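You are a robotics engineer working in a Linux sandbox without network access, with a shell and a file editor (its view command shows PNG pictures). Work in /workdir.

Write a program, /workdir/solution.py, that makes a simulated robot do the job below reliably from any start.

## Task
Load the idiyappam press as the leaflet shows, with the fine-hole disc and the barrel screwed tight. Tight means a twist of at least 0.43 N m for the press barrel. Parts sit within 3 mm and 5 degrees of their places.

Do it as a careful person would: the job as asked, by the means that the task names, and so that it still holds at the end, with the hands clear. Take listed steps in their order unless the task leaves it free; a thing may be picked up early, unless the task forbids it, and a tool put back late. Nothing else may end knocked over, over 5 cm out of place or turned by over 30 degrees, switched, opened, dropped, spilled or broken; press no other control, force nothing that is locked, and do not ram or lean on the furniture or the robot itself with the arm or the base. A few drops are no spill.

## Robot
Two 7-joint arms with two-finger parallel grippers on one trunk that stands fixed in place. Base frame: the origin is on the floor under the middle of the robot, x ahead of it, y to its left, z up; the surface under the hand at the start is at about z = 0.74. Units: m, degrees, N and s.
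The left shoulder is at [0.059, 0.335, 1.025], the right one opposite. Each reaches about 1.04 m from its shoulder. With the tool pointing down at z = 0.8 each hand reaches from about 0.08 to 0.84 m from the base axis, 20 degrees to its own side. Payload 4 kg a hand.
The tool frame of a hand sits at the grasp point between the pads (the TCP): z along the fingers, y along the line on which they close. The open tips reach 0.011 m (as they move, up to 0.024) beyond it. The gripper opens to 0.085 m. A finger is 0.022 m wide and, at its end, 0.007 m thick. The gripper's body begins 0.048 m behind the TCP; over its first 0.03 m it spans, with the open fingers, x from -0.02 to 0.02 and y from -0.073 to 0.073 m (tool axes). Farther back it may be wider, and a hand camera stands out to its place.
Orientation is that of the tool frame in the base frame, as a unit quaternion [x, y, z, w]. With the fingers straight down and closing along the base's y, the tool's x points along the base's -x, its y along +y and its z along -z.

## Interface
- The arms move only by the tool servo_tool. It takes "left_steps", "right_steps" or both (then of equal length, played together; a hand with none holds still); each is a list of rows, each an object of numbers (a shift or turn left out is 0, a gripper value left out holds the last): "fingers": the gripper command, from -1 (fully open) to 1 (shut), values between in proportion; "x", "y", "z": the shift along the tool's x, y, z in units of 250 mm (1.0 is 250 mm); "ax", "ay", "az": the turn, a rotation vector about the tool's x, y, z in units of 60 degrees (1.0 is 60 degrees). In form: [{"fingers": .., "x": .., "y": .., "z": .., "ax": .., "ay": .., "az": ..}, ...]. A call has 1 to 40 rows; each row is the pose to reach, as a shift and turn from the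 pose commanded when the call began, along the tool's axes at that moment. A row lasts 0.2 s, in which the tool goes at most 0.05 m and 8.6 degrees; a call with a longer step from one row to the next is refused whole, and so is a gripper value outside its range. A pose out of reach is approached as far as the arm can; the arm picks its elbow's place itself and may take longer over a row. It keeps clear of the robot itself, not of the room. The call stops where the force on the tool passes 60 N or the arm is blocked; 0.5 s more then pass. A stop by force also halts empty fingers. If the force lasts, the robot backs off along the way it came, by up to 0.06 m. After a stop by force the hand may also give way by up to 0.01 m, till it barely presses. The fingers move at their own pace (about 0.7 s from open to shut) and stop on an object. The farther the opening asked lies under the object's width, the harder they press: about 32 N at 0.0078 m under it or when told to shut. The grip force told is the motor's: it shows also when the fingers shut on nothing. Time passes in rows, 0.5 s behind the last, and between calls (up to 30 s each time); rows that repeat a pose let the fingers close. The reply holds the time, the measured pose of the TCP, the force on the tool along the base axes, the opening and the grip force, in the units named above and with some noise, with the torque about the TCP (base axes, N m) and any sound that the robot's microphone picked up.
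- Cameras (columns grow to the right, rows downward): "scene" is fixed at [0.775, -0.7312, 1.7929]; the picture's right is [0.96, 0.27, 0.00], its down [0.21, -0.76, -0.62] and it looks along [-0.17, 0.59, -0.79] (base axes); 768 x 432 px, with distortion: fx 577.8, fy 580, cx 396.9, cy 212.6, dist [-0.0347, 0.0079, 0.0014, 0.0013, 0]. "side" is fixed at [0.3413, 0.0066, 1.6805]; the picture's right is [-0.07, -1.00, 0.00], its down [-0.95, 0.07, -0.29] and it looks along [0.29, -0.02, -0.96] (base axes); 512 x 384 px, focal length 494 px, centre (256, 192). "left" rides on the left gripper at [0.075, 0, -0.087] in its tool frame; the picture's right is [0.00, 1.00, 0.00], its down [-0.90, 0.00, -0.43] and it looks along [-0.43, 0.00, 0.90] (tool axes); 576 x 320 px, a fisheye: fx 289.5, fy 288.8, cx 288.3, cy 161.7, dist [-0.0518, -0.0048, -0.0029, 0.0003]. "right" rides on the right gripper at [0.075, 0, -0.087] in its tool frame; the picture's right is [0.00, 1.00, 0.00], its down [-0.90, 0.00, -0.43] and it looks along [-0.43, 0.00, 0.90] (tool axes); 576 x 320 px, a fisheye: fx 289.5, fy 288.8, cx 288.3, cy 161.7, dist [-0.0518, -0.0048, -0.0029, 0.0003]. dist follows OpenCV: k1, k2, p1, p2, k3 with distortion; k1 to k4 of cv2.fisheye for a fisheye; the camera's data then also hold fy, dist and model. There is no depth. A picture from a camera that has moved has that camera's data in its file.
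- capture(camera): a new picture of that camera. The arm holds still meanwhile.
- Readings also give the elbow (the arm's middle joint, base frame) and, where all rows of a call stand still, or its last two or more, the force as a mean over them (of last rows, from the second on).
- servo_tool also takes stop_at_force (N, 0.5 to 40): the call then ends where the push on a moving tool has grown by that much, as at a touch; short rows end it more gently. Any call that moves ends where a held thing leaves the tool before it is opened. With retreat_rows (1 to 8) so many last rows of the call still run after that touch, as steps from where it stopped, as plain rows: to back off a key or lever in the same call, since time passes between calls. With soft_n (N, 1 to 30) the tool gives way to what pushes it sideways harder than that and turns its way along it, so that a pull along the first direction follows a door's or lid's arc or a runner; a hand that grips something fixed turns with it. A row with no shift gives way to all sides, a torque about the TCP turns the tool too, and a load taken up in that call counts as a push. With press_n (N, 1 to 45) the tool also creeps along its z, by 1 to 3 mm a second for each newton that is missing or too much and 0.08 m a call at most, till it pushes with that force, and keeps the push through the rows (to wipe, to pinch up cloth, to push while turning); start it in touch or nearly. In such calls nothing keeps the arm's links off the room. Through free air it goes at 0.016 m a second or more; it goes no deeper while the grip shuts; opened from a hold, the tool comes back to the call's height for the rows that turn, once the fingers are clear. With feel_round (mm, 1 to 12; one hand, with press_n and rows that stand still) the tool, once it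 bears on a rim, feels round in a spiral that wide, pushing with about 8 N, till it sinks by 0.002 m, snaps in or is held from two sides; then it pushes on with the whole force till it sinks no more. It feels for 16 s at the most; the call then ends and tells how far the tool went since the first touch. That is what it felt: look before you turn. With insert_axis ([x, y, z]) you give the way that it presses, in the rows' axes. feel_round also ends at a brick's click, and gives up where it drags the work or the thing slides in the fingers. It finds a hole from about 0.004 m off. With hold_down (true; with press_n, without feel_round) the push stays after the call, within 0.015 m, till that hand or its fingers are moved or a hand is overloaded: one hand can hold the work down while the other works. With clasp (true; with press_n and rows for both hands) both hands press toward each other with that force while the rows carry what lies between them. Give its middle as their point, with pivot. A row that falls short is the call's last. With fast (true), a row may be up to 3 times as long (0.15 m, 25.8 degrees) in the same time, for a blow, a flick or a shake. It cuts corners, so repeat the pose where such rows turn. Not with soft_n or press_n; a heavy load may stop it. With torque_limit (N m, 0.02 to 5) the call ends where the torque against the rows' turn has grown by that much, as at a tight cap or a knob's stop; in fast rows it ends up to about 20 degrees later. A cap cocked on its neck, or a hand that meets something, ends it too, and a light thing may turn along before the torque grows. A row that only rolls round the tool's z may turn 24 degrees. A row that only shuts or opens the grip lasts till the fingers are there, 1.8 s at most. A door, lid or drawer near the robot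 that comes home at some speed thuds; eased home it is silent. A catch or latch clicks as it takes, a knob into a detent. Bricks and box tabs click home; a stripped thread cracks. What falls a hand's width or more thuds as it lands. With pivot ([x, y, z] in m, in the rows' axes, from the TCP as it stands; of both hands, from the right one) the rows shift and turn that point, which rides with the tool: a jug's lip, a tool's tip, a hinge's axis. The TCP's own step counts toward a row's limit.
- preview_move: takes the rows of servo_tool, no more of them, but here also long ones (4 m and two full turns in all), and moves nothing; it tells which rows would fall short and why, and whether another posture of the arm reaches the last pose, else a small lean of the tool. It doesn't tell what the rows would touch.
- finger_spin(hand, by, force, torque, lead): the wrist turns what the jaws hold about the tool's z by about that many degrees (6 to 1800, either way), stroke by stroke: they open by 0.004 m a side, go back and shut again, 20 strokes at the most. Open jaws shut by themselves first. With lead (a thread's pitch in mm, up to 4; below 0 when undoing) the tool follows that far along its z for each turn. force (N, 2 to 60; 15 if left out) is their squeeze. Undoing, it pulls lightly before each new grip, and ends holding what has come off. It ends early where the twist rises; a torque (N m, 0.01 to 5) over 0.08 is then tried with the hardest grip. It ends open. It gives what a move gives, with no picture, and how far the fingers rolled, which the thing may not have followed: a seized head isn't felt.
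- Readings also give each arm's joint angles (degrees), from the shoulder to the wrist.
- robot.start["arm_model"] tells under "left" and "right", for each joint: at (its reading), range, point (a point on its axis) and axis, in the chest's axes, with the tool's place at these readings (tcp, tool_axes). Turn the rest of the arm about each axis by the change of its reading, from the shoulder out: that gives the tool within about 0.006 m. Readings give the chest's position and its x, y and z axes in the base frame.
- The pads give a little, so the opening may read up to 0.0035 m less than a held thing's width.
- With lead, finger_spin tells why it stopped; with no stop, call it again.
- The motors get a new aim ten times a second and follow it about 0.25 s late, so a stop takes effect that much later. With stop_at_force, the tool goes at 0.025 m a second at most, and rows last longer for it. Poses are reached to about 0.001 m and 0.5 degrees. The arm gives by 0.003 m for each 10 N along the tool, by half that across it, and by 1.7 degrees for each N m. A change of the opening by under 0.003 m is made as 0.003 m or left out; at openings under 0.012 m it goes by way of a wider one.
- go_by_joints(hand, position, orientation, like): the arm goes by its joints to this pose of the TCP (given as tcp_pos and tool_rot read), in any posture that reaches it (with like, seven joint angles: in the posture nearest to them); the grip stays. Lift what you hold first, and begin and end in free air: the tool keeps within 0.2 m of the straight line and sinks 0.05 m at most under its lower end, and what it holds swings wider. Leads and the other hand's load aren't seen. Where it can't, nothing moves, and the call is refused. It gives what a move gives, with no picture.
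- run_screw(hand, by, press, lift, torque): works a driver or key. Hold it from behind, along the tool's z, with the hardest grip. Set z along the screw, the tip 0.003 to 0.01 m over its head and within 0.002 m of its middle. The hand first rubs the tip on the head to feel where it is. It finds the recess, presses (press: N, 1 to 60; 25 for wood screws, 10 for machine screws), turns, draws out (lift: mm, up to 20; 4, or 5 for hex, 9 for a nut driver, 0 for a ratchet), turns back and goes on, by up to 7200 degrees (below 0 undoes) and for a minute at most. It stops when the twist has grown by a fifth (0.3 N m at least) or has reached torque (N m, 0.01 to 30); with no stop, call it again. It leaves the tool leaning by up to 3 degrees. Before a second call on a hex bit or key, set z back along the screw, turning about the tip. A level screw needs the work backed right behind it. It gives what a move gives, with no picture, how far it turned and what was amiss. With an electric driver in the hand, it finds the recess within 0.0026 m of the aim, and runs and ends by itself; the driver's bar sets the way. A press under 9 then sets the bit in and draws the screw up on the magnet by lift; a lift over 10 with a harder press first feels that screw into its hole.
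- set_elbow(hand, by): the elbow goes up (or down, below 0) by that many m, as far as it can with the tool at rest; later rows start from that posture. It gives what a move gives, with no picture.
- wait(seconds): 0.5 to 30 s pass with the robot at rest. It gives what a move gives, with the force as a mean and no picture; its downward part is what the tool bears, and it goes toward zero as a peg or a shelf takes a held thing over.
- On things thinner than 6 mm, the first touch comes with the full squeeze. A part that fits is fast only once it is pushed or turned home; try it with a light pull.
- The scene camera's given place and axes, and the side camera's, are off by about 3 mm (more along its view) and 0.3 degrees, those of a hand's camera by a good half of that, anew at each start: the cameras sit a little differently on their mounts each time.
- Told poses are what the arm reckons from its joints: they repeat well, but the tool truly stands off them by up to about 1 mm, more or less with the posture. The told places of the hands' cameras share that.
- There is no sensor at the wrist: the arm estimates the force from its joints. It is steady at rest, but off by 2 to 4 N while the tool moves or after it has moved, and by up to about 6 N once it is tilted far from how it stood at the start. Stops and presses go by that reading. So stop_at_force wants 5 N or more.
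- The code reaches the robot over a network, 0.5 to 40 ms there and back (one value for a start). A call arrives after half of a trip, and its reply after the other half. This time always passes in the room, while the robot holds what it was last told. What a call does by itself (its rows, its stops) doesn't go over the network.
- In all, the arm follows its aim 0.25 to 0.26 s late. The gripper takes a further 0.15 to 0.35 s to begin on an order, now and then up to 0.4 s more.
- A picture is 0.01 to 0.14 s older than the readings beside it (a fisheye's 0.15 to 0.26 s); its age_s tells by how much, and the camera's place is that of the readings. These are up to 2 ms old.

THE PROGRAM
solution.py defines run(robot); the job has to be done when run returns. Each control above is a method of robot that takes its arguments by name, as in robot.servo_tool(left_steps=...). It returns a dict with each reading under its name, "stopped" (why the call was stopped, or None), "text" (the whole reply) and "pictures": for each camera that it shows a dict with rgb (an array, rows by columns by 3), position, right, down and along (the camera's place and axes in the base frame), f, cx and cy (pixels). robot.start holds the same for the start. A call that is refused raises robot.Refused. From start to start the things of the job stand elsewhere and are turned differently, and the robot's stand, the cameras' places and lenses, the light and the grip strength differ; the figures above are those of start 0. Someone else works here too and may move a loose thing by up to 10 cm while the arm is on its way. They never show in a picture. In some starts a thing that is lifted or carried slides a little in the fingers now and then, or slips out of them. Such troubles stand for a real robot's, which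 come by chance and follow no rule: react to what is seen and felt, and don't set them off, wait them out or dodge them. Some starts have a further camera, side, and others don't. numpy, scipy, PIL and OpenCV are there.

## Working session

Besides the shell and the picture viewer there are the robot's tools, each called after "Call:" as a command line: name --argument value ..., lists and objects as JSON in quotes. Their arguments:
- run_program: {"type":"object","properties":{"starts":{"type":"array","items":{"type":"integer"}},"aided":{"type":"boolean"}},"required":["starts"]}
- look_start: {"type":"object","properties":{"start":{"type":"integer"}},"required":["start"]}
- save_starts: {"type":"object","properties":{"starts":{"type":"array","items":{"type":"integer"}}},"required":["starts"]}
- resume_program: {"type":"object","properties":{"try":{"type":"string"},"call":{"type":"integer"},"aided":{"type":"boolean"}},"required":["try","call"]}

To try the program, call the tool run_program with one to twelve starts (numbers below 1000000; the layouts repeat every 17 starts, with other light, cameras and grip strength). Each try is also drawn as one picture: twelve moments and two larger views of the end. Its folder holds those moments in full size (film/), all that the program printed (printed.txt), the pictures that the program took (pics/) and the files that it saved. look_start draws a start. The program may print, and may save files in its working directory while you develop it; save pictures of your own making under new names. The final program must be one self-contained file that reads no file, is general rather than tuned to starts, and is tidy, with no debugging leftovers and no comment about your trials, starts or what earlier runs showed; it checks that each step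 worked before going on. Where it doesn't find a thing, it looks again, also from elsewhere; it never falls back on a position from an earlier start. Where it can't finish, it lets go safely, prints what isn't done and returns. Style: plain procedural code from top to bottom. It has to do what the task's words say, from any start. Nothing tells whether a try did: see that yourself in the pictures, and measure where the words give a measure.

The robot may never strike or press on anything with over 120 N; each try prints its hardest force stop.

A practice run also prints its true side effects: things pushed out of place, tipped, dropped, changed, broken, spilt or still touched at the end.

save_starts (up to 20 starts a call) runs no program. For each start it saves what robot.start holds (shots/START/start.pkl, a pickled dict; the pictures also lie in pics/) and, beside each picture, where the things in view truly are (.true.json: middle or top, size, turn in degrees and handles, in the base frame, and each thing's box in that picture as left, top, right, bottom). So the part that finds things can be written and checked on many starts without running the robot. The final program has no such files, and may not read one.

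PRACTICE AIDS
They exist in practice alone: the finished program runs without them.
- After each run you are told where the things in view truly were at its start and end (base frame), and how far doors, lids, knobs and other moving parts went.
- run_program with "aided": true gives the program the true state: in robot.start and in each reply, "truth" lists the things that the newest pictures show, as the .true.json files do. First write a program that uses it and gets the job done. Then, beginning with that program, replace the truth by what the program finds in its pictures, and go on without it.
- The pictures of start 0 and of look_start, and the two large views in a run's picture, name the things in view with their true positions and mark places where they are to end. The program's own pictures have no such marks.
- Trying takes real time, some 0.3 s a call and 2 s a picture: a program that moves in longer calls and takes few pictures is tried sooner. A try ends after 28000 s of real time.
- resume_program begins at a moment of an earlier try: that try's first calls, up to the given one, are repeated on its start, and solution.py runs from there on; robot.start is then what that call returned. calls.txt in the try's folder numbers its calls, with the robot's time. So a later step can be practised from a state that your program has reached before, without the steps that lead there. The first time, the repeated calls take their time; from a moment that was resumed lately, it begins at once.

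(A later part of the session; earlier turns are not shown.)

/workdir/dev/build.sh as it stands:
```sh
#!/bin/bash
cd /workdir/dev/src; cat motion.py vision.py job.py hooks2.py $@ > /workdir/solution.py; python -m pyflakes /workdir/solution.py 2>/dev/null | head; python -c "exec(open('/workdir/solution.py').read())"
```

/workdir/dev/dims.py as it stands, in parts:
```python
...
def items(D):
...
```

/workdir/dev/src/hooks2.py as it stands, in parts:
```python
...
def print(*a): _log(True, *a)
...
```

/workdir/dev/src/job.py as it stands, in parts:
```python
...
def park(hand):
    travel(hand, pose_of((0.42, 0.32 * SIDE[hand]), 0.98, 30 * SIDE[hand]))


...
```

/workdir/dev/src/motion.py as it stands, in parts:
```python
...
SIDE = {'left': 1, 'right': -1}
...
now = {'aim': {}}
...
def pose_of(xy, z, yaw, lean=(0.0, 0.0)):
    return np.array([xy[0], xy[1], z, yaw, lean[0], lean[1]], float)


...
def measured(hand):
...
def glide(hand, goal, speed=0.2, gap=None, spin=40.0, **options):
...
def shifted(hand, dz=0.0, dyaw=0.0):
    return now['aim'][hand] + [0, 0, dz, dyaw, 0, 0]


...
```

```bash
cd /workdir; cat dev/src/hooks2.py; ls runs/033_start0 runs/033_start7
```

```text
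# ---------------------------------------------------------------- development hooks
import pickle, sys, traceback
np.set_printoptions(suppress=True, linewidth=250, precision=4)
DATA, TRUTH, FULL = [], {}, []
NAMES = {'press ring': 'ring', 'fine-hole disc': 'disc', 'press barrel': 'barrel', 'dough roll': 'dough', 'press plunger': 'plunger'}
_play, _look, _run, _print = play, look, run, print
def _log(loud, *a):
    FULL.append(' '.join(map(str, a)))
    if loud: _print(*a)
def print(*a): _log(True, *a)
def _truth(r):
    out = {NAMES.get(t['name'], t['name']): t for t in r.get('truth') or []}
    TRUTH.update(out); return out
def _stack(n=2):
    f = sys._getframe(n); out = []
    while f and f.f_code.co_name not in ('job', 'run'):
        if f.f_code.co_name not in ('glide', 'move', '<genexpr>', 'g'): out.append(f.f_code.co_name)
        f = f.f_back
    return '<'.join(out[:4])
def play(hand, poses, gap=None, **options):
    ok = _play(hand, poses, gap, **options)
    r = now['reply']; _truth(r); m = measured(hand)
    snd = [l for l in r['text'].split('\n') if l and not l.startswith(('clock', 'left_', 'right_', 'chest', 'left joints', 'right joints', 'stopped'))]
    _log(bool(snd) or bool(r['stopped'] and 'as was asked' not in r['stopped']), '  %6.1f' % r['clock'], hand[0].upper(), _stack(), poses[-1][:3], np.round(poses[-1][3:], 1), 'err', np.round((m - poses[-1])[:3] * 1000, 1), np.round((m - poses[-1])[3:], 1),
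          'gap', r[hand + '_finger_gap'], r[hand + '_grip_force'], 'F', r[hand + '_contact_force'], 'Mz', r[hand + '_moment'][2], options or '', ('STOP ' + r['stopped'][:110]) if r['stopped'] else '', snd or '')
    return ok
class _Robot:
    def __init__(self, robot): self.robot = robot; self.calls = 0
    def __getattr__(self, name):
        a = getattr(self.robot, name)
        if not callable(a): return a
        def g(**kw):
            r = a(**kw); self.calls += 1; self.last = _truth(r); return r
        return g
def look(hand):
    pic = _look(hand)
    d = {k: v for k, v in pic.items() if k not in ('rgb', 'colours')}
    d['png'] = cv2.imencode('.png', np.ascontiguousarray(pic['rgb'][:, :, ::-1]))[1]
    d.update(truth=now['robot'].last, all_truth=dict(TRUTH), hand=hand, tag=_stack(), pose=measured(hand), gap=float(reading(hand, 'finger_gap')), clock=now['reply']['clock'],
             T=now['table colour'][hand], mount=now['mount'][hand], grip=now.get('grip'), call=now['robot'].calls, state=pickle.dumps({k: v for k, v in now.items() if k not in ('robot', 'reply', 'pictures')}))
    DATA.append(d); _log(False, 'PIC', len(DATA) - 1, 'call', now['robot'].calls, d['tag'])
    return pic
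def _err(part, centre, axes, hand=None):
    t = TRUTH.get('barrel' if part == 'press' else part)
    tilt = np.degrees(np.arccos(min(1, axes[2, 2])))
    if not t: return '%s yaw %.1f tilt %.1f' % (centre, bearing(axes[:2, 0]), tilt)
    h = SHAPE[part]['height'] / 2
    return '%s err %s foot err %s yaw err %.1f tilt %.1f/%s' % (centre, np.round((centre - t['centre']) * 1000, 1), np.round((centre - axes[:, 2] * h - t['centre'])[:2] * 1000, 1), nearest(bearing(axes[:2, 0]) - t['yaw'], 0, 180) * ('handle' in SHAPE[part]), tilt, t['tilt'])
def note(what, *a):
    if what == 'held': _log(a[3] < 0.55, 'HELD', len(DATA) - 1, a[0], _err(*a[:3]), 'm %.2f' % a[3]); DATA[-1]['held'] = a
    elif what in ('grasp', 'target'): _log(False, what.upper(), len(DATA) - 1, a[0], _err(a[0], *now['place'][a[0]]), *a[1:])
    else: _log(False, what.upper(), *a)
def _loud(f):
    def g(*a, **k):
        _log(True, '%6.1f' % now['reply']['clock'], 'call', now['robot'].calls, f.__name__, *[x for x in a if isinstance(x, str)], 'from', _stack())
        return f(*a, **k)
    return g
hunt, put_down = _loud(hunt), _loud(put_down)
for _n in ('stand_up', 'pick_flat', 'settle_disc', 'line_up'):
    if _n in globals(): globals()[_n] = _loud(globals()[_n])
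def run(robot):
    _truth(robot.start)
    try:
        (globals().get('experiment') or _run)(_Robot(robot))
    except Exception as e:
        _log(True, traceback.format_exc()[-900:])
    _log(True, 'END %.0f s, %d calls, %d pictures' % (now['reply']['clock'], now['robot'].calls, len(DATA)))
    open('full.txt', 'w').write('\n'.join(FULL) + '\n')
    pickle.dump(DATA, open('data.pkl', 'wb'))
runs/033_start0:
calls.txt
data.pkl
film
film.png
full.txt
pics
printed.txt
solution.py

runs/033_start7:
calls.txt
data.pkl
film
film.png
full.txt
pics
printed.txt
solution.py
```

```bash
cd /workdir; grep -n -E "STOP|CALIBRATE|STROKE|TWIST|LOWERED|TARGET|GRASP|DISC" runs/033_start0/full.txt | cut -c1-330 | head -120
```

```text
15:GRASP 5 ring [0.6629 0.0026 0.7492] err [ 1.9  0.6 -1.8] foot err [1.9 0.6] yaw err 0.0 tilt 0.0/0 [ 0.6629  0.0026  0.7617 30.      0.      0.    ]
37:    39.1 L lower<set_ring [0.451  0.0012 0.7598] [30.  0.  0.] err [0.8 0.5 3.1] [ 0.   0.1 -0.1] gap 0.0588 31.3 F [1.1, 0.6, 1.5] Mz 0.1 {'stop_at_force': 5} STOP stopped in row 15 (left hand): the force on the tool changed by as much as was asked; the commanded pose now l 
56:CALIBRATE right [0.4505 0.0014 0.0006 0.0015 0.0008] 0.00018927456687412025
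71:CALIBRATE left [ 0.4512  0.0016 -0.0003  0.0007  0.0007] 0.00032977979521392475
79:GRASP 24 disc [0.6032 0.2199 0.7564] err [ 0.2  0.9 -0.6] foot err [0.2 0.9] yaw err -0.0 tilt 0.0/0 [  0.6032   0.2199   0.7739 120.       0.       0.    ]
109:TARGET 33 ring [0.451  0.0009 0.751 ] err [ 1.  -0.1  0. ] foot err [ 1.  -0.1] yaw err 0.0 tilt 0.0/0
111:   107.0 L lower<load_disc [0.45   0.0011 0.7797] [80.  0.  0.] err [-0.3  0.1  3.7] [ 0.2  0.2 -0. ] gap 0.0484 12.5 F [0.9, 1.1, 0.7] Mz 0.03 {'stop_at_force': 5} STOP stopped in row 13 (left hand): the force on the tool changed by as much as was asked; the commanded pose now l 
112:   108.5 L lower<load_disc [0.45   0.0011 0.7797] [80.  0.  0.] err [-0.3  0.1  3.7] [0.2 0.  0. ] gap 0.0484 11.7 F [0.9, 1.1, 0.0] Mz 0.06 {'stop_at_force': 5} STOP stopped in row 5 (left hand): the force on the tool changed by as much as was asked; the commanded pose now li 
119:DISC IN RING True 0.42199864484670724
125:GRASP 36 barrel [0.7085 0.2104 0.7902] err [ 1.5  0.4 -0.8] foot err [1.5 0.4] yaw err -0.0 tilt 0.0/0 [ 0.7085  0.2104  0.8207 52.9734  0.      0.    ]
170:TARGET 50 ring [0.4512 0.0011 0.7491] err [ 1.2  0.1 -1.9] foot err [1.2 0.1] yaw err 0.0 tilt 0.0/0
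173:   153.5 L lower<insert<set_barrel [0.4509 0.0008 0.8231] [60.  0.  0.] err [0.2 0.6 6.3] [-0.3  0.   0. ] gap 0.0492 32.2 F [0.4, -0.1, -2.7] Mz 0.18 {'stop_at_force': 5} STOP stopped in row 11 (left hand): the force on the tool changed by as much as was asked; the commanded pose now l 
174:   154.7 L lower<insert<set_barrel [0.4509 0.0008 0.8231] [60.  0.  0.] err [0.2 0.4 6.3] [-0.3  0.   0. ] gap 0.0492 31.9 F [2.5, 1.7, -1.3] Mz 0.13 {'stop_at_force': 5} STOP stopped in row 4 (left hand): the force on the tool changed by as much as was asked; the commanded pose now li 
175:LOWERED barrel 0.7522502413127893
182:TARGET 51 press [0.4516 0.0011 0.7995] err [ 1.6  0.1 -0.5] foot err [1.6 0.1] yaw err 0.2 tilt 0.0/0
190:STROKE 240.2324523189152 0.8173
194:TARGET 52 press [0.4521 0.0016 0.8   ] err [1.1 1.6 1. ] foot err [1.1 1.6] yaw err 0.5 tilt 0.0/0
202:STROKE 272.5351872978708 0.8159
206:TARGET 53 press [0.4532 0.0017 0.7989] err [1.2 0.7 0.9] foot err [1.2 0.7] yaw err -0.0 tilt 0.0/0
214:STROKE 271.995251132229 0.8154
218:TARGET 54 press [0.4548 0.0026 0.7984] err [1.8 1.6 1.4] foot err [1.8 1.6] yaw err 0.2 tilt 0.0/0
226:STROKE 272.20205571703804 0.8144
230:TARGET 55 press [0.4561 0.0028 0.7974] err [1.1 1.8 1.4] foot err [1.1 1.8] yaw err -0.3 tilt 0.0/0
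238:STROKE 271.6501390735653 0.8132
242:TARGET 56 press [0.4576 0.0029 0.7962] err [1.6 0.9 1.2] foot err [1.6 0.9] yaw err -0.2 tilt 0.0/0
250:STROKE 271.82700690432443 0.8119
254:TARGET 57 press [0.4581 0.0032 0.7949] err [1.1 1.2 0.9] foot err [1.1 1.2] yaw err 0.6 tilt 0.0/0
262:STROKE 272.5628834982356 0.8109
266:TARGET 58 press [0.4605 0.0006 0.7939] err [ 1.5  0.6 -0.1] foot err [1.5 0.6] yaw err 0.0 tilt 0.0/0
274:STROKE 274.0360552596714 0.8108
278:TARGET 59 press [ 0.4629 -0.0023  0.7938] err [ 0.9  0.7 -0.2] foot err [0.9 0.7] yaw err 0.2 tilt 0.0/0
290:TWIST 0.32
292:TWIST 0.33
294:TWIST 0.73
296:TWIST 0.77
305:   370.1 L travel<park<tighten<screw_barrel [0.42 0.32 0.98] [30.  0.  0.] err [  2.5 -24.4  -3.2] [-0.9  0.3 -0.1] gap 0.066 0.0 F [0.0, -1.2, -1.3] Mz -0.16  STOP stopped in row 10 (left hand): the arm was blocked (upper arm on something outside); the commanded pose is now ['the left upper arm leant on something, up to 38 
307:   374.3 L travel<park<hand_for<load_dough [0.42 0.32 0.98] [30.  0.  0.] err [  0.8 -22.3  -1.3] [-1.6  0.4  0.1] gap 0.066 0.0 F [-0.4, -1.9, -0.7] Mz -0.17  STOP stopped in row 2 (left hand): the arm was blocked; the commanded pose is now the measured one ['the left upper arm leant on something, up to 54 N', 'hardest pres
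314:GRASP 61 dough [ 0.6207 -0.1918  0.7705] err [-0.3  0.2  0.5] foot err [-0.3  0.2] yaw err -0.0 tilt 0.0/0 [  0.6207  -0.1918   0.7975 -30.       0.       0.    ]
320:   388.5 R close_on<pick<load_dough [ 0.6207 -0.1918  0.7975] [-30.   0.   0.] err [ 0.4  0.  13.9] [-0.3 -0.   0.4] gap 0.0348 0.7 F [-0.2, 0.1, -0.2] Mz -0.1 {'stop_at_force': 7} STOP stopped in row 12 (right hand): the force on the tool changed by as much as was asked; the commanded pose now  ['hardest press of base, trun
329:GRASP 63 dough [ 0.6208 -0.1911  0.7712] err [-0.2 -0.1  1.2] foot err [-0.2 -0.1] yaw err -0.0 tilt 0.0/0 [  0.6208  -0.1911   0.7982 -30.       0.       0.    ]
334:   403.7 R close_on<pick<load_dough [ 0.6208 -0.1911  0.7982] [-30.   0.   0.] err [-0.5  0.2  3.8] [ 0.2  0.2 -0.2] gap 0.0348 0.6 F [-0.5, -0.8, 1.0] Mz 0.01 {'stop_at_force': 7} STOP stopped in row 15 (right hand): the force on the tool changed by as much as was asked; the commanded pose now  ['hardest press of base, trun
372:GRASP 74 dough [ 0.5514 -0.0593  0.7666] err [0.4 0.7 0.6] foot err [0.4 0.7] yaw err -0.0 tilt 0.0/0 [  0.5514  -0.0593   0.7936 -30.       0.       0.    ]
395:TARGET 80 press [ 0.4642 -0.0029  0.7935] err [ 1.2  0.1 -0.5] foot err [1.2 0.1] yaw err -0.1 tilt 0.0/0
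399:LOWERED dough 0.8140794490447782
407:GRASP 82 plunger [ 0.7215 -0.2337  0.7923] err [ 1.5 -0.7 -2.7] foot err [ 1.5 -0.7] yaw err 0.3 tilt 0.0/0 [  0.7215  -0.2337   0.8263 -58.7092   0.       0.    ]
452:TARGET 96 press [ 0.4638 -0.003   0.7935] err [ 0.8 -0.  -0.5] foot err [ 0.8 -0. ] yaw err -0.0 tilt 0.0/0
456:LOWERED plunger 0.8001004833562418
462:TARGET 97 plunger [ 0.4633 -0.0025  0.8494] err [0.3 0.5 0.4] foot err [0.3 0.5] yaw err -0.0 tilt 0.0/0
463:   496.8 R travel<park [ 0.42 -0.32  0.98] [-30.   0.   0.] err [ 70.8 297.9 -28.6] [-2.3 -0.1  0. ] gap 0.0604 0.1 F [1.2, -1.2, -1.6] Mz -0.02  STOP stopped in row 2 (left hand): the arm was blocked (upper arm on something outside); the commanded pose is now  ['the left upper arm leant on something, up to 57 N', 'hardest p
```

```bash
cd /workdir; tail -n 60 runs/033_start7/full.txt | cut -c1-260
```

```text
   360.1 R release<pick<load_dough [ 0.5647 -0.1884  0.8564] [-30.    0.1   0.1] err [-0.5  0.  -0.2] [0. 0. 0.] gap 0.0452 0.1 F [-0.4, 0.0, -1.0] Mz -0.31   
   361.1 R travel<view<find<pick [ 0.5647 -0.1884  0.885 ] [-30.   0.   0.] err [-0.4 -0.3  0.3] [ 0.1 -0.1 -0.1] gap 0.0452 0.0 F [-0.3, -0.8, -0.7] Mz -0.18   
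   362.0 R travel<view<find<pick [ 0.5941 -0.2061  0.885 ] [-30.   0.   0.] err [-0.5  0.  -0.4] [ 0.1 -0.3 -0.2] gap 0.0452 0.1 F [0.4, 0.1, -0.4] Mz -0.08   
PIC 60 call 259 view<find<pick<load_dough
   362.9 R travel<pick<load_dough [ 0.5636 -0.1882  0.885 ] [-30.   0.   0.] err [-0.6 -0.6 -0.2] [ 0.1 -0.2 -0.2] gap 0.0452 0.0 F [-0.2, -0.4, 0.5] Mz -0.08   
   364.1 R travel<pick<load_dough [ 0.5636 -0.1882  0.8344] [-30.   0.   0.] err [-0.5 -0.1 -0.2] [ 0.1 -0.3 -0.2] gap 0.0452 0.1 F [0.5, -0.2, 1.0] Mz -0.13   
PIC 61 call 262 pick<load_dough
GRASP 61 dough [ 0.5637 -0.1886  0.7714] err [-0.3 -0.6  1.4] foot err [-0.3 -0.6] yaw err -0.0 tilt 0.0/0 [  0.5637  -0.1886   0.7984 -30.       0.       0.    ]
   365.1 R pick<load_dough [ 0.5637 -0.1886  0.8314] [-30.   0.   0.] err [-0.6  0.3 -0.1] [ 0.1 -0.3 -0.2] gap 0.0452 0.0 F [-0.1, 0.1, 0.5] Mz -0.17   
   366.2 R fingers<set_dough_gap<close_on<pick [ 0.5637 -0.1886  0.8314] [-30.   0.   0.] err [-0.5  0.3 -0. ] [ 0.1 -0.1 -0.1] gap 0.0452 0.2 F [-0.2, 0.1, 0.6] Mz -0.17   
   367.7 R fingers<set_dough_gap<close_on<pick [ 0.5637 -0.1886  0.8314] [-30.   0.   0.] err [-0.5  0.3 -0. ] [ 0.1 -0.1 -0.1] gap 0.0344 0.0 F [-0.2, 0.2, 0.6] Mz -0.16   
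   368.8 R fingers<set_dough_gap<close_on<pick [ 0.5637 -0.1886  0.8314] [-30.   0.   0.] err [-0.5  0.3 -0. ] [ 0.1 -0.1 -0.1] gap 0.0344 0.1 F [-0.2, 0.2, 0.6] Mz -0.17   
   371.7 R close_on<pick<load_dough [ 0.5637 -0.1886  0.7984] [-30.   0.   0.] err [ 0.1 -0.1 13. ] [ 0.1 -0.3 -0.2] gap 0.0348 1.0 F [-0.6, -0.1, -0.3] Mz -0.15 {'stop_at_force': 7} STOP stopped in row 12 (right hand): the force on the tool changed by as much
   373.2 R fingers<release<pick<load_dough [ 0.5638 -0.1887  0.8114] [-29.9  -0.3  -0.2] err [0. 0. 0.] [0. 0. 0.] gap 0.0448 0.1 F [-0.6, 0.0, -0.1] Mz -0.13   
   374.7 R release<pick<load_dough [ 0.5638 -0.1887  0.8564] [-29.9  -0.3  -0.2] err [-0.1 -0.6  0.4] [0.  0.1 0.1] gap 0.0448 0.1 F [-1.4, -0.8, -0.4] Mz -0.03   
   375.6 R travel<view<find<pick [ 0.5638 -0.1887  0.885 ] [-29.9   0.    0. ] err [-0.6 -0.8  0.8] [0.  0.3 0.1] gap 0.0448 0.0 F [-0.1, -1.1, 0.0] Mz -0.12   
   376.5 R travel<view<find<pick [ 0.594  -0.2061  0.885 ] [-30.   0.   0.] err [-0.8 -0.6 -0.2] [0.1 0.2 0.2] gap 0.0448 0.0 F [0.4, 1.5, 0.3] Mz -0.16   
PIC 62 call 272 view<find<pick<load_dough
   377.5 R travel<pick<load_dough [ 0.5629 -0.1891  0.885 ] [-30.   0.   0.] err [-0.9 -1.   0.4] [0.1 0.3 0.1] gap 0.0448 0.0 F [0.3, 0.6, -0.5] Mz -0.16   
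   378.6 R travel<pick<load_dough [ 0.5629 -0.1891  0.8342] [-30.   0.   0.] err [-0.3 -0.5  0.2] [0.1 0.3 0.1] gap 0.0448 0.2 F [-0.3, 0.5, -0.2] Mz -0.14   
PIC 63 call 275 pick<load_dough
GRASP 63 dough [ 0.563  -0.1894  0.7712] err [ 0.  -0.4  1.2] foot err [ 0.  -0.4] yaw err -0.0 tilt 0.0/0 [  0.563   -0.1894   0.7982 -30.       0.       0.    ]
   379.6 R pick<load_dough [ 0.563  -0.1894  0.8312] [-30.   0.   0.] err [-0.3 -0.   0.1] [0.1 0.3 0.1] gap 0.0448 0.1 F [0.0, 0.2, 0.5] Mz -0.01   
   380.7 R fingers<set_dough_gap<close_on<pick [ 0.563  -0.1894  0.8312] [-30.   0.   0.] err [-0.2 -0.1  0.3] [0.1 0.3 0.1] gap 0.0448 0.0 F [0.0, 0.1, 0.5] Mz -0.02   
   382.2 R fingers<set_dough_gap<close_on<pick [ 0.563  -0.1894  0.8312] [-30.   0.   0.] err [-0.2 -0.   0.3] [0.1 0.3 0.1] gap 0.0336 0.0 F [-0.1, 0.1, 0.6] Mz -0.01   
   383.4 R fingers<set_dough_gap<close_on<pick [ 0.563  -0.1894  0.8312] [-30.   0.   0.] err [-0.2 -0.1  0.3] [0.1 0.3 0.1] gap 0.0336 0.0 F [0.0, 0.2, 0.6] Mz -0.02   
   385.9 R close_on<pick<load_dough [ 0.563  -0.1894  0.7982] [-30.   0.   0.] err [ 0.1 -0.2 15.8] [0.1 0.3 0.1] gap 0.0336 0.0 F [-0.5, 0.0, 0.8] Mz -0.11 {'stop_at_force': 7} STOP stopped in row 10 (right hand): the force on the tool changed by as much as w
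   387.4 R fingers<release<pick<load_dough [ 0.5631 -0.1896  0.814 ] [-29.9   0.3   0.1] err [ 0.  -0.1  0. ] [0. 0. 0.] gap 0.0448 0.1 F [-0.2, -0.1, -0.9] Mz -0.11   
   388.9 R release<pick<load_dough [ 0.5631 -0.1896  0.859 ] [-29.9   0.3   0.1] err [-0.9  0.  -0.3] [0.  0.  0.1] gap 0.0448 0.0 F [0.1, 0.4, -1.4] Mz -0.19   
   389.9 R travel<view<find<pick [ 0.5631 -0.1896  0.885 ] [-29.9   0.    0. ] err [ 0.1 -0.1 -0.6] [ 0.  -0.1 -0.2] gap 0.0448 0.1 F [-0.3, 0.0, -0.5] Mz -0.35   
   390.8 R travel<view<find<pick [ 0.5933 -0.2069  0.885 ] [-30.   0.   0.] err [-0.4  0.1 -0.8] [ 0.1 -0.2 -0.2] gap 0.0448 0.1 F [0.0, -0.5, -0.6] Mz -0.12   
PIC 64 call 285 view<find<pick<load_dough
   391.7 R travel<pick<load_dough [ 0.5632 -0.1895  0.885 ] [-30.   0.   0.] err [-0.5 -0.2 -0.4] [ 0.1 -0.1 -0.2] gap 0.0448 0.1 F [0.0, 1.4, -0.4] Mz -0.09   
   392.9 R travel<pick<load_dough [ 0.5632 -0.1895  0.8343] [-30.   0.   0.] err [-0.3 -0.1 -0.4] [ 0.1 -0.1 -0.2] gap 0.0448 0.0 F [0.0, -0.1, -0.4] Mz -0.05   
PIC 65 call 288 pick<load_dough
GRASP 65 dough [ 0.5635 -0.1895  0.7714] err [-0.5 -0.5  1.4] foot err [-0.5 -0.5] yaw err -0.0 tilt 0.0/0 [  0.5635  -0.1895   0.7984 -30.       0.       0.    ]
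   393.8 R pick<load_dough [ 0.5635 -0.1895  0.8313] [-30.   0.   0.] err [-0.5 -0.3 -0.3] [ 0.1 -0.1 -0.2] gap 0.0448 0.1 F [-0.2, 0.1, 0.1] Mz -0.02   
   395.0 R fingers<set_dough_gap<close_on<pick [ 0.5635 -0.1895  0.8313] [-30.   0.   0.] err [-0.5 -0.3 -0.2] [ 0.1 -0.1 -0.2] gap 0.0448 0.1 F [-0.1, 0.1, 0.2] Mz -0.03   
   396.5 R fingers<set_dough_gap<close_on<pick [ 0.5635 -0.1895  0.8313] [-30.   0.   0.] err [-0.5 -0.3 -0.2] [ 0.1 -0.1 -0.2] gap 0.0336 0.1 F [-0.1, 0.1, 0.1] Mz -0.03   
   397.6 R fingers<set_dough_gap<close_on<pick [ 0.5635 -0.1895  0.8313] [-30.   0.   0.] err [-0.5 -0.3 -0.2] [ 0.1 -0.1 -0.2] gap 0.0336 0.0 F [-0.2, 0.1, 0.2] Mz -0.02   
   400.1 R close_on<pick<load_dough [ 0.5635 -0.1895  0.7984] [-30.   0.   0.] err [-0.3  0.7 15.7] [ 0.1 -0.1 -0.2] gap 0.034 0.3 F [-0.1, -0.9, 1.2] Mz -0.04 {'stop_at_force': 7} STOP stopped in row 10 (right hand): the force on the tool changed by as much a
   401.6 R fingers<release<pick<load_dough [ 0.5632 -0.1888  0.8141] [-29.9  -0.1  -0.2] err [ 0.  -0.1  0. ] [0. 0. 0.] gap 0.0448 0.0 F [-0.3, -0.9, 0.4] Mz -0.04   
   403.1 R release<pick<load_dough [ 0.5632 -0.1888  0.8591] [-29.9  -0.1  -0.2] err [-0.1 -1.   0.1] [0. 0. 0.] gap 0.0448 0.1 F [0.5, -0.5, 0.6] Mz -0.13   
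   404.1 R travel<view<find<pick [ 0.5632 -0.1888  0.885 ] [-29.9   0.    0. ] err [-0.3 -0.8 -0.2] [0.  0.1 0.3] gap 0.0448 0.0 F [0.0, 0.2, -0.3] Mz -0.13   
   405.0 R travel<view<find<pick [ 0.5938 -0.207   0.885 ] [-30.   0.   0.] err [-0.9 -1.7 -0.6] [-0.2  0.1  0.3] gap 0.0448 0.0 F [-0.6, 0.1, -0.1] Mz -0.21   
   405.9 R travel<view<find<pick [ 0.5938 -0.207   0.885 ] [-30.   0.   0.] err [0.6 0.  0.6] [-0.3 -0.1 -0.2] gap 0.0448 0.2 F [-0.8, 0.6, 0.2] Mz -0.1   
PIC 66 call 299 view<find<pick<load_dough
   406.9 R travel<pick<load_dough [ 0.5625 -0.1888  0.885 ] [-30.   0.   0.] err [0.9 0.7 0.4] [-0.3 -0.1 -0.2] gap 0.0448 0.0 F [-0.5, -0.9, -0.1] Mz -0.14   
   408.0 R travel<pick<load_dough [ 0.5625 -0.1888  0.8345] [-30.   0.   0.] err [0.5 0.3 0.6] [-0.3 -0.1 -0.2] gap 0.0448 0.0 F [-0.3, 1.1, 0.3] Mz -0.01   
PIC 67 call 302 pick<load_dough
GRASP 67 dough [ 0.5626 -0.1894  0.7719] err [-0.4 -0.4  1.9] foot err [-0.4 -0.4] yaw err -0.0 tilt 0.0/0 [  0.5626  -0.1894   0.7989 -30.       0.       0.    ]
   409.0 R pick<load_dough [ 0.5626 -0.1894  0.8315] [-30.   0.   0.] err [0.3 1.1 0.3] [-0.3 -0.1 -0.2] gap 0.0448 0.1 F [-0.3, 0.5, 0.5] Mz -0.03   
   410.1 R fingers<set_dough_gap<close_on<pick [ 0.5626 -0.1894  0.8315] [-30.   0.   0.] err [0.3 1.1 0.4] [-0.3 -0.1 -0.2] gap 0.0448 0.0 F [-0.4, 0.6, 0.5] Mz -0.02   
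   411.6 R fingers<set_dough_gap<close_on<pick [ 0.5626 -0.1894  0.8315] [-30.   0.   0.] err [1.1 0.6 0.6] [-0.3 -0.1 -0.2] gap 0.034 0.0 F [-0.4, 0.7, 0.6] Mz -0.01   
   412.7 R fingers<set_dough_gap<close_on<pick [ 0.5626 -0.1894  0.8315] [-30.   0.   0.] err [1.2 0.6 0.6] [-0.3 -0.1 -0.2] gap 0.034 0.0 F [-0.4, 0.6, 0.6] Mz -0.01   
   415.5 R close_on<pick<load_dough [ 0.5626 -0.1894  0.7989] [-30.   0.   0.] err [ 0.6  0.6 13.1] [-0.3 -0.1 -0.2] gap 0.0344 1.5 F [-0.2, -0.2, -0.4] Mz -0.13 {'stop_at_force': 7} STOP stopped in row 11 (right hand): the force on the tool changed by as much
   417.1 R fingers<release<pick<load_dough [ 0.5632 -0.1888  0.812 ] [-30.3  -0.1  -0.2] err [0.3 0.1 1.1] [0. 0. 0.] gap 0.0452 0.0 F [-0.2, 0.2, -0.2] Mz -0.16   
   418.6 R release<pick<load_dough [ 0.5632 -0.1888  0.857 ] [-30.3  -0.1  -0.2] err [-0.3  0.   1.2] [0. 0. 0.] gap 0.0452 0.1 F [-0.9, 0.1, 0.0] Mz -0.09   
Not done: the dough cannot be picked up
END 419 s, 309 calls, 68 pictures
```

```bash
cd /workdir; ls runs | tr '\n' ' '; ls dev; ls dev/src; for d in runs/03[0-2]*; do echo == $d; wc -l $d/printed.txt; done | head -60
```

```text
002_start0 003_start0 004_start0 005_start0 006_start0 007_start0 008_start0 009_start0 010_start1 011_start0 012_start0 013_start0 014_start0 015_start0 016_start0 017_start1 017_start10 017_start14 017_start2 017_start3 017_start4 018_start10 018_start11 018_start12 018_start13 018_start15 018_start16 018_start21 018_start5 018_start6 018_start7 018_start8 018_start9 019_start0 019_start10 019_start13 019_start21 019_start4 019_start6 020_start13 020_start21 021_start0 021_start10 021_start13 021_start2 021_start21 021_start4 021_start6 022_start0 023_start0 023_start13 023_start21 024_start0 024_start21 025_start0 025_start13 025_start21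 026_start0 026_start13 026_start21 027_start21 027_start4 027_start6 028_start0 028_start21 028_start6 029_start10 029_start21 029_start4 029_start6 030_start10 030_start21 030_start4 030_start6 031_start13 031_start21 031_start4 031_start6 032_start12 032_start13 032_start2 033_start0 033_start7 base.py
build.sh
cam.py
data.py
dims.py
e1.py
e2.py
e3.py
e4.py
e5.py
e6.py
e7.py
f1.py
f2.py
g1.py
g2.py
last.sh
lay.py
mont.py
mounts.pkl
sheet.py
src
vis.py
aided1.py
aided2.py
exp.py
hooks.py
hooks2.py
job.py
motion.py
vision.py
== runs/030_start10
0 runs/030_start10/printed.txt
== runs/030_start21
0 runs/030_start21/printed.txt
== runs/030_start4
0 runs/030_start4/printed.txt
== runs/030_start6
0 runs/030_start6/printed.txt
== runs/031_start13
0 runs/031_start13/printed.txt
== runs/031_start21
0 runs/031_start21/printed.txt
== runs/031_start4
0 runs/031_start4/printed.txt
== runs/031_start6
0 runs/031_start6/printed.txt
== runs/032_start12
0 runs/032_start12/printed.txt
== runs/032_start13
0 runs/032_start13/printed.txt
== runs/032_start2
0 runs/032_start2/printed.txt
```

```bash
cd /workdir; sed -n 276,345p runs/033_start0/full.txt | cut -c1-240
```

```text
   328.9 L travel<regrip_barrel<tighten<screw_barrel [ 0.4618 -0.0031  0.88  ] [270.2   0.    0. ] err [ 0.4 -0.4 -0.3] [ 0.2 -0.1  0.1] gap 0.07 0.1 F [0.3, -1.0, 0.0] Mz -0.01   
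PIC 59 call 225 regrip_barrel<tighten<screw_barrel
TARGET 59 press [ 0.4629 -0.0023  0.7938] err [ 0.9  0.7 -0.2] foot err [0.9 0.7] yaw err 0.2 tilt 0.0/0
   330.0 L regrip_barrel<tighten<screw_barrel [ 0.4629 -0.0023  0.87  ] [272.2   0.    0. ] err [ 0.7 -0.1 -0.5] [-0.1  0.   0. ] gap 0.07 0.1 F [0.3, -1.1, -1.1] Mz 0.0   
   332.6 L regrip_barrel<tighten<screw_barrel [ 0.4629 -0.0023  0.8223] [272.2   0.    0. ] err [ 0.3 -0.1 -0.3] [-0.1  0.   0. ] gap 0.07 0.1 F [1.8, -1.3, -0.9] Mz -0.03 {'stop_at_force': 10}  
   334.9 L fingers<regrip_barrel<tighten<screw_barrel [ 0.4629 -0.0023  0.8223] [272.2   0.    0. ] err [ 0.1 -0.3 -0.1] [-0.1  0.   0. ] gap 0.0492 31.5 F [1.1, -0.7, -1.1] Mz -0.09   
   335.8 L tighten<screw_barrel [ 0.4629 -0.0023  0.8223] [265.   0.   0.] err [ 0.4 -0.2 -0.2] [ 0.2 -0.1  0.1] gap 0.0492 31.0 F [2.6, -0.8, -0.6] Mz 0.01   
   337.4 R travel<tighten<screw_barrel [ 0.42 -0.32  0.98] [-100.    0.    0.] err [-0.4  0.3  0.1] [0.  0.2 0.1] gap 0.0852 0.2 F [-0.4, 0.6, -0.8] Mz -0.02   
   338.9 R travel<tighten<screw_barrel [ 0.44 -0.2   0.93] [-100.    0.    0.] err [-0.1 -0.1 -0.1] [0.  0.2 0.1] gap 0.0852 0.1 F [0.3, -0.9, 0.6] Mz -0.1   
   341.5 R tighten<screw_barrel [ 0.4477 -0.0911  0.8   ] [-100.    11.3   64. ] err [ 0.6 -0.2  0.4] [0.5 0.1 0.3] gap 0.0852 0.1 F [-2.2, 0.9, 0.2] Mz -0.28   
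   343.4 R tighten<screw_barrel [ 0.4546 -0.0517  0.763 ] [-100.    11.3   64. ] err [-0.   0.2  0. ] [ 0.5 -0.1  0.3] gap 0.0852 0.1 F [-3.0, -0.4, -0.9] Mz -0.44   
   345.9 R tighten<screw_barrel [ 0.4624 -0.0074  0.762 ] [-100.    11.3   64. ] err [0.4 0.3 0.3] [ 0.5 -0.1  0.2] gap 0.0852 0.1 F [-2.8, 0.2, 0.2] Mz -0.33 {'stop_at_force': 10}  
   348.2 R fingers<tighten<screw_barrel [ 0.4624 -0.0074  0.762 ] [-100.    11.3   64. ] err [-0.1  0.2  0.4] [ 0.5 -0.2  0.2] gap 0.0584 32.0 F [-2.2, 0.3, 0.1] Mz -0.42   
   350.8 L tighten<screw_barrel [ 0.4629 -0.0023  0.8223] [263.   0.   0.] err [ 0.6 -0.1 -0.2] [ 0.7 -0.2  0. ] gap 0.0492 31.3 F [1.3, -0.6, -1.9] Mz 0.18   
TWIST 0.32
   352.0 L tighten<screw_barrel [ 0.4629 -0.0023  0.8223] [261.   0.   0.] err [ 0.7  0.1 -0.2] [ 1.  -0.1  0.1] gap 0.0492 31.4 F [-0.7, -0.7, -0.2] Mz 0.19   
TWIST 0.33
   353.1 L tighten<screw_barrel [ 0.4629 -0.0023  0.8223] [259.   0.   0.] err [ 0.8  0.2 -0.3] [ 1.1 -0.1 -0.1] gap 0.0492 31.8 F [0.3, -0.6, 0.7] Mz 0.59   
TWIST 0.73
   354.2 L tighten<screw_barrel [ 0.4629 -0.0023  0.8223] [257.   0.   0.] err [ 0.7  0.7 -0.2] [1. 0. 0.] gap 0.0496 31.8 F [-0.6, 0.7, 0.4] Mz 0.63   
TWIST 0.77
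   355.2 L tighten<screw_barrel [ 0.4629 -0.0023  0.8223] [258.9   0.    0. ] err [ 0.2  0.5 -0.2] [ 0.  -0.1  0.1] gap 0.0496 31.5 F [-0.1, 1.9, 0.1] Mz 0.11   
   356.7 L fingers<let_go_of_barrel<tighten<screw_barrel [ 0.4629 -0.0023  0.8223] [258.9   0.    0. ] err [ 0.5 -0.6 -0.3] [ 0.  -0.1  0.1] gap 0.066 0.1 F [-0.3, 0.1, -0.4] Mz -0.04   
   358.0 L let_go_of_barrel<tighten<screw_barrel [ 0.4634 -0.0029  0.88  ] [259.   0.   0.] err [-0.1  0.1  0. ] [0.  0.1 0.1] gap 0.066 0.1 F [-1.2, 0.6, -1.4] Mz -0.12   
   359.1 L tighten<screw_barrel [ 0.4634 -0.0029  0.92  ] [259.   0.   0.] err [-0.3  0.4  0.2] [0.  0.1 0.1] gap 0.066 0.0 F [1.6, -0.1, -2.1] Mz -0.15   
   360.7 R fingers<tighten<screw_barrel [ 0.4624 -0.0074  0.762 ] [-100.    11.3   64. ] err [-0.1  0.2  0.4] [0.3 0.1 0.2] gap 0.0852 0.0 F [-1.9, 0.6, -0.1] Mz -0.37   
   362.4 R tighten<screw_barrel [ 0.4546 -0.0517  0.763 ] [-100.    11.3   64. ] err [0.1 0.1 0.1] [0.3 0.  0.1] gap 0.0852 0.1 F [-2.6, 0.1, -0.3] Mz -0.34   
   363.8 R tighten<screw_barrel [ 0.4477 -0.0911  0.8   ] [-100.    11.3   64. ] err [ 0.3 -0.4  0.3] [0.3 0.1 0.2] gap 0.0852 0.0 F [-2.4, -0.3, 0.5] Mz -0.39   
   367.6 L travel<park<tighten<screw_barrel [ 0.4634 -0.0029  0.92  ] [30.  0.  0.] err [-0.2  0.7 -0.1] [ 0.   0.  -0.1] gap 0.066 0.0 F [2.5, -0.6, -1.1] Mz -0.06   
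   370.1 L travel<park<tighten<screw_barrel [0.42 0.32 0.98] [30.  0.  0.] err [  2.5 -24.4  -3.2] [-0.9  0.3 -0.1] gap 0.066 0.0 F [0.0, -1.2, -1.3] Mz -0.16  STOP stopped in row 10 (left hand): the arm was blocked (upper arm on something 
   372.6 R tighten<screw_barrel [ 0.44 -0.2   0.93] [-100.    0.    0.] err [-0.8 -0.6  0.1] [0.  0.5 0.6] gap 0.0852 0.2 F [-0.7, -0.8, -0.3] Mz -0.11   ['the left upper arm leant on something, up to 17 N', 'stops so far: 1']
   374.3 L travel<park<hand_for<load_dough [0.42 0.32 0.98] [30.  0.  0.] err [  0.8 -22.3  -1.3] [-1.6  0.4  0.1] gap 0.066 0.0 F [-0.4, -1.9, -0.7] Mz -0.17  STOP stopped in row 2 (left hand): the arm was blocked; the commanded pose is no
   375.9 R travel<view<find<pick [ 0.44 -0.2   0.93] [-30.   0.   0.] err [-0.5  0.2  0.1] [0.2 0.5 0.5] gap 0.0852 0.1 F [-0.4, -0.8, -0.1] Mz 0.13   ['hardest press of base, trunk or arm so far: 50 N', 'stops so far: 2']
   377.8 R travel<view<find<pick [ 0.6535 -0.2119  0.885 ] [-30.   0.   0.] err [-0.3  0.5  0.8] [0.2 0.4 0.5] gap 0.0452 0.2 F [-1.6, 0.3, 0.1] Mz -0.1   ['hardest press of base, trunk or arm so far: 50 N', 'stops so far: 2']
PIC 60 call 254 view<find<pick<load_dough
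   378.8 R travel<pick<load_dough [ 0.6207 -0.1916  0.885 ] [-30.   0.   0.] err [-0.6  0.4  1.2] [0.1 0.6 0.4] gap 0.0452 0.0 F [-0.7, -0.9, 0.0] Mz -0.09   ['hardest press of base, trunk or arm so far: 50 N', 'stops so far: 2']
   379.9 R travel<pick<load_dough [ 0.6207 -0.1916  0.8342] [-30.   0.   0.] err [0.1 1.1 1.1] [0.2 0.5 0.4] gap 0.0452 0.1 F [-1.3, 0.3, 0.4] Mz 0.11   ['hardest press of base, trunk or arm so far: 50 N', 'stops so far: 2']
PIC 61 call 257 pick<load_dough
GRASP 61 dough [ 0.6207 -0.1918  0.7705] err [-0.3  0.2  0.5] foot err [-0.3  0.2] yaw err -0.0 tilt 0.0/0 [  0.6207  -0.1918   0.7975 -30.       0.       0.    ]
   380.9 R pick<load_dough [ 0.6207 -0.1918  0.8312] [-30.   0.   0.] err [-0.2  1.2  1.1] [0.2 0.5 0.4] gap 0.0452 0.1 F [-1.2, 0.3, -0.1] Mz 0.03   ['hardest press of base, trunk or arm so far: 50 N', 'stops so far: 2']
   381.9 R pick<load_dough [ 0.6207 -0.1918  0.8312] [-30.   0.   0.] err [ 0.2 -0.2  0.2] [ 0.2 -0.   0.4] gap 0.0452 0.0 F [-0.4, -0.1, -0.3] Mz -0.03   ['hardest press of base, trunk or arm so far: 50 N', 'stops so far: 2']
   383.0 R fingers<set_dough_gap<close_on<pick [ 0.6207 -0.1918  0.8312] [-30.   0.   0.] err [ 0.2 -0.2  0.4] [ 0.2 -0.   0.4] gap 0.0452 0.0 F [-0.5, -0.1, -0.2] Mz -0.03   ['hardest press of base, trunk or arm so far: 50 N', 'stops so fa
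   384.5 R fingers<set_dough_gap<close_on<pick [ 0.6207 -0.1918  0.8312] [-30.   0.   0.] err [ 0.2 -0.2  0.4] [-0.3  0.1  0.3] gap 0.0344 0.0 F [-0.4, -0.5, 0.6] Mz 0.06   ['hardest press of base, trunk or arm so far: 50 N', 'stops so far:
   385.7 R fingers<set_dough_gap<close_on<pick [ 0.6207 -0.1918  0.8312] [-30.   0.   0.] err [ 0.2 -0.2  0.4] [-0.3 -0.   0.4] gap 0.0344 0.1 F [-0.3, -0.4, 0.6] Mz 0.06   ['hardest press of base, trunk or arm so far: 50 N', 'stops so far:
   388.5 R close_on<pick<load_dough [ 0.6207 -0.1918  0.7975] [-30.   0.   0.] err [ 0.4  0.  13.9] [-0.3 -0.   0.4] gap 0.0348 0.7 F [-0.2, 0.1, -0.2] Mz -0.1 {'stop_at_force': 7} STOP stopped in row 12 (right hand): the force on the tool 
   390.1 R fingers<release<pick<load_dough [ 0.6211 -0.1918  0.8114] [-30.3  -0.    0.4] err [ 0.1 -0.1  1.1] [0. 0. 0.] gap 0.0456 0.0 F [-0.3, 0.0, 0.3] Mz -0.05   ['hardest press of base, trunk or arm so far: 50 N', 'stops so far: 2']
   391.6 R release<pick<load_dough [ 0.6211 -0.1918  0.8564] [-30.3  -0.    0.4] err [-0.5  0.   0.8] [0. 0. 0.] gap 0.0456 0.0 F [0.4, -0.6, -0.2] Mz -0.19   ['hardest press of base, trunk or arm so far: 50 N', 'stops so far: 2']
   392.6 R travel<view<find<pick [ 0.6211 -0.1918  0.885 ] [-30.3   0.    0. ] err [-0.1  0.2  0.7] [ 0.   0.2 -0.1] gap 0.0456 0.1 F [-0.2, -1.1, -0.3] Mz 0.0   ['hardest press of base, trunk or arm so far: 50 N', 'stops so far: 2']
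   393.5 R travel<view<find<pick [ 0.651  -0.2093  0.885 ] [-30.   0.   0.] err [-0.8  0.1  0.5] [ 0.2  0.1 -0.1] gap 0.0456 0.1 F [-0.2, -0.6, 1.0] Mz -0.05   ['hardest press of base, trunk or arm so far: 50 N', 'stops so far: 2']
PIC 62 call 268 view<find<pick<load_dough
   394.5 R travel<pick<load_dough [ 0.6207 -0.1909  0.885 ] [-30.   0.   0.] err [-0.5  0.2  0.7] [ 0.2  0.2 -0.3] gap 0.0456 0.1 F [1.5, -0.5, -0.6] Mz 0.0   ['hardest press of base, trunk or arm so far: 50 N', 'stops so far: 2']
   395.6 R travel<pick<load_dough [ 0.6207 -0.1909  0.8335] [-30.   0.   0.] err [-0.5 -0.   0.8] [ 0.2  0.2 -0.2] gap 0.0456 0.0 F [-0.6, -0.4, 0.4] Mz 0.02   ['hardest press of base, trunk or arm so far: 50 N', 'stops so far: 2']
PIC 63 call 271 pick<load_dough
GRASP 63 dough [ 0.6208 -0.1911  0.7712] err [-0.2 -0.1  1.2] foot err [-0.2 -0.1] yaw err -0.0 tilt 0.0/0 [  0.6208  -0.1911   0.7982 -30.       0.       0.    ]
   396.6 R pick<load_dough [ 0.6208 -0.1911  0.8305] [-30.   0.   0.] err [-0.4 -0.6  0.5] [ 0.2  0.2 -0.2] gap 0.0456 0.0 F [-0.1, -0.6, 1.1] Mz 0.03   ['hardest press of base, trunk or arm so far: 50 N', 'stops so far: 2']
   397.8 R fingers<set_dough_gap<close_on<pick [ 0.6208 -0.1911  0.8305] [-30.   0.   0.] err [-0.4 -0.4  0.8] [ 0.2  0.2 -0.2] gap 0.0456 0.1 F [-0.2, -0.6, 1.1] Mz 0.02   ['hardest press of base, trunk or arm so far: 50 N', 'stops so far:
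   399.1 R fingers<set_dough_gap<close_on<pick [ 0.6208 -0.1911  0.8305] [-30.   0.   0.] err [-0.4 -0.4  0.8] [ 0.2  0.2 -0.2] gap 0.0344 0.1 F [-0.2, -0.6, 1.2] Mz 0.02   ['hardest press of base, trunk or arm so far: 50 N', 'stops so far:
   400.2 R fingers<set_dough_gap<close_on<pick [ 0.6208 -0.1911  0.8305] [-30.   0.   0.] err [-0.4 -0.4  0.8] [ 0.2  0.2 -0.2] gap 0.0344 0.0 F [-0.2, -0.6, 1.1] Mz 0.02   ['hardest press of base, trunk or arm so far: 50 N', 'stops so far:
   403.7 R close_on<pick<load_dough [ 0.6208 -0.1911  0.7982] [-30.   0.   0.] err [-0.5  0.2  3.8] [ 0.2  0.2 -0.2] gap 0.0348 0.6 F [-0.5, -0.8, 1.0] Mz 0.01 {'stop_at_force': 7} STOP stopped in row 15 (right hand): the force on the tool 
PIC 64 call 277 still_held<pick<load_dough
HELD 64 dough [ 0.6211 -0.1906  0.7697] err [ 1.1  0.4 -0.3] foot err [1.2 0.3] yaw err -0.0 tilt 0.4/0 m 0.91
   405.1 R shift_held<carry<bring_over<insert [ 0.6205 -0.1911  0.8223] [-29.8   0.    0. ] err [0.2 0.3 1. ] [ 0.   0.2 -0.2] gap 0.0348 1.2 F [0.3, 0.3, -0.4] Mz -0.04   ['hardest press of base, trunk or arm so far: 50 N', 'stops so far: 
PIC 65 call 279 still_held<shift_held<carry<bring_over
HELD 65 dough [ 0.6216 -0.1906  0.7907] err [ 0.6  0.4 -0.3] foot err [0.7 0.3] yaw err -0.0 tilt 0.4/0 m 0.96
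   406.4 R shift_held<carry<bring_over<insert [ 0.6097 -0.1684  0.8226] [-29.8   0.    0. ] err [0.  0.  0.6] [ 0.   0.2 -0.2] gap 0.0348 0.9 F [-0.5, -2.5, -1.4] Mz -0.05   ['hardest press of base, trunk or arm so far: 50 N', 'stops so far
PIC 66 call 281 still_held<shift_held<carry<bring_over
HELD 66 dough [ 0.6106 -0.1682  0.791 ] err [ 0.6 -0.2 -1. ] foot err [ 0.7 -0.3] yaw err -0.0 tilt 0.4/0 m 0.95
   407.6 R shift_held<carry<bring_over<insert [ 0.5984 -0.1459  0.8222] [-29.9   0.    0. ] err [ 0.5 -0.1  1. ] [ 0.1  0.2 -0.2] gap 0.0348 0.8 F [-1.0, -1.4, -0.9] Mz -0.06   ['hardest press of base, trunk or arm so far: 50 N', 'stops so 
PIC 67 call 283 still_held<shift_held<carry<bring_over
HELD 67 dough [ 0.5997 -0.1458  0.791 ] err [0.7 0.2 0. ] foot err [0.9 0.1] yaw err -0.0 tilt 0.5/0 m 0.96
```

View /workdir/runs/033_start0/film.png

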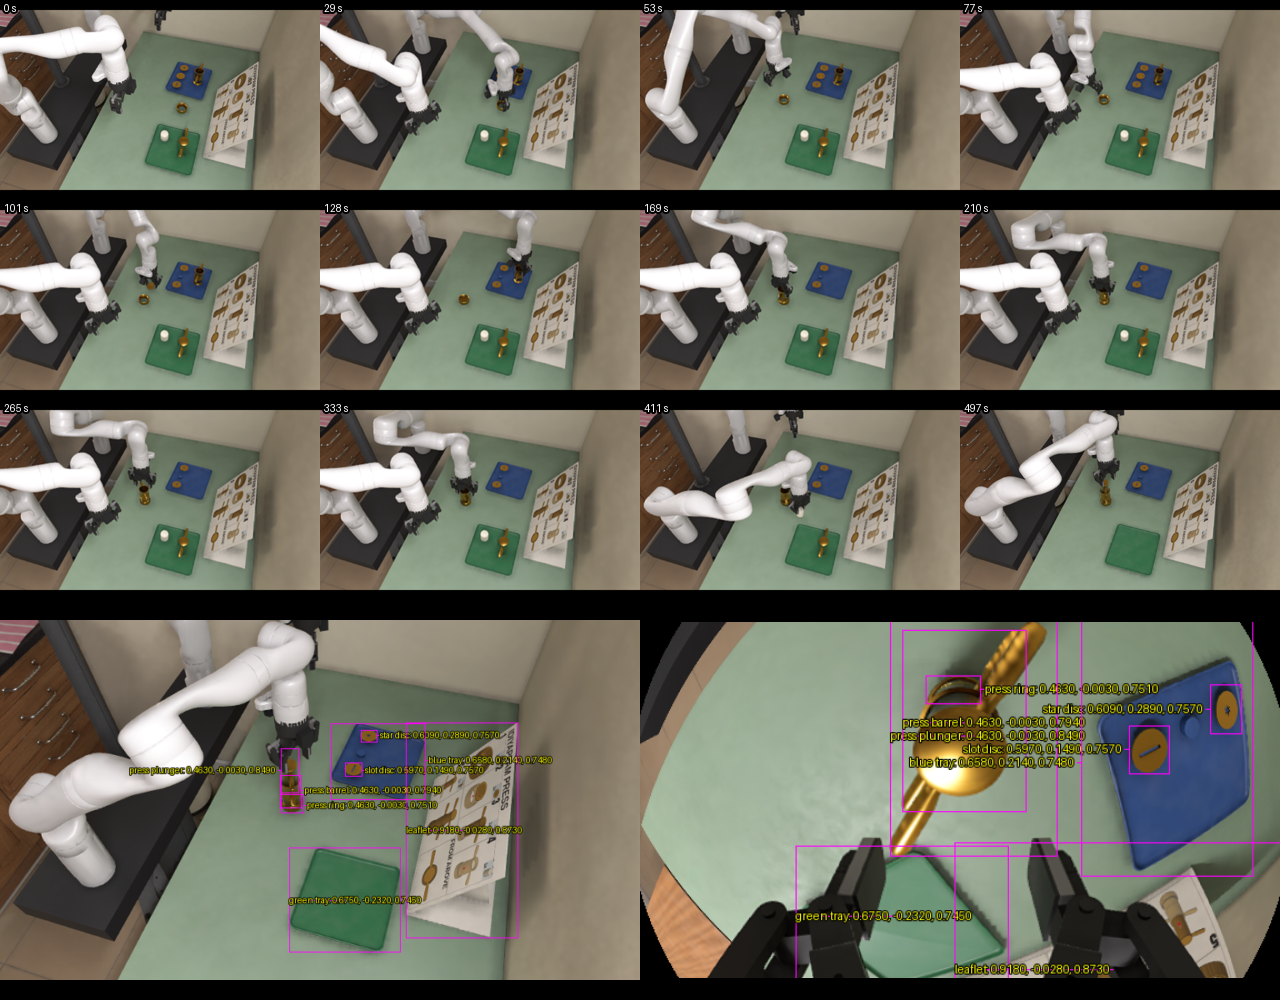

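```bash
cd /workdir; sed -n 240,255p runs/033_start0/calls.txt | cut -c1-300; ls runs/033_start0/film; grep -n "dough\|close" runs/032_start12/full.txt | head -30 | cut -c1-260
```

```text
240 354.2 s servo_tool
241 355.2 s servo_tool
242 356.7 s servo_tool
243 358.0 s servo_tool
244 359.1 s servo_tool
245 360.7 s servo_tool
246 362.4 s servo_tool
247 363.8 s servo_tool
248 367.6 s servo_tool
249 370.1 s servo_tool
250 372.6 s servo_tool
251 374.3 s servo_tool
252 375.9 s servo_tool
253 377.8 s servo_tool
254 377.8 s capture
255 378.8 s servo_tool
00_0s.png
01_29s.png
02_53s.png
03_77s.png
04_101s.png
05_128s.png
06_169s.png
07_210s.png
08_265s.png
09_333s.png
10_411s.png
11_497s.png
```

```bash
cd /workdir/dev/src; python - <<'E'
import re
s=open('hooks2.py').read()
s=s.replace("""if l and not l.startswith(('clock', 'left_', 'right_', 'chest', 'left joints', 'right joints', 'stopped'))]""",
"""if l and not l.startswith(('clock', 'left_', 'right_', 'chest', 'left joints', 'right joints', 'stopped', 'hardest press', 'stops so far'))]""")
s=s.replace("""'Mz', r[hand + '_moment'][2], options or '',""","""'Mz', r[hand + '_moment'][2], 'E', np.round(r[hand + '_elbow'], 2), np.round(r[hand + '_joint angles']).astype(int), options or '',""")
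s+='''
def resume_state(robot, hands):
    now.update(robot=robot, reply=robot.start, place={}, spares=[], loaded=[], held=None, mount={hand: np.zeros(3) for hand in SIDE})
    now['table colour'] = {}
    for hand, yaw in hands.items():
        now['aim'][hand] = pose_of((0, 0), 0, yaw)
        now['aim'][hand] = measured(hand)
'''
open('hooks2.py','w').write(s)
E
cat > exp.py <<'E'
def experiment(robot):
    resume_state(robot, dict(left=259, right=-100))
    def show(tag):
        r = now['reply']
        print(tag, r['clock'], r['left_tcp_pos'], r['left_elbow'], r['left_joint angles'], r['right_elbow'], r['right_joint angles'], r['stopped'])
    show('start')
    print({k: [j['range'] for j in v['joints']] if isinstance(v, dict) and 'joints' in v else list(v) for k, v in robot.start.get('arm_model', {}).items()})
    glide('left', shifted('left', dyaw=-229), spin=110); show('spun')
    now['reply'] = robot.set_elbow(hand='left', by=0.3); show('up'); print(now['reply']['text'][-300:])
    park('left'); show('parked')
    now['reply'] = robot.set_elbow(hand='left', by=0.3); show('up')
E
cd ..; ./build.sh exp.py
```

```text
(no output)
```

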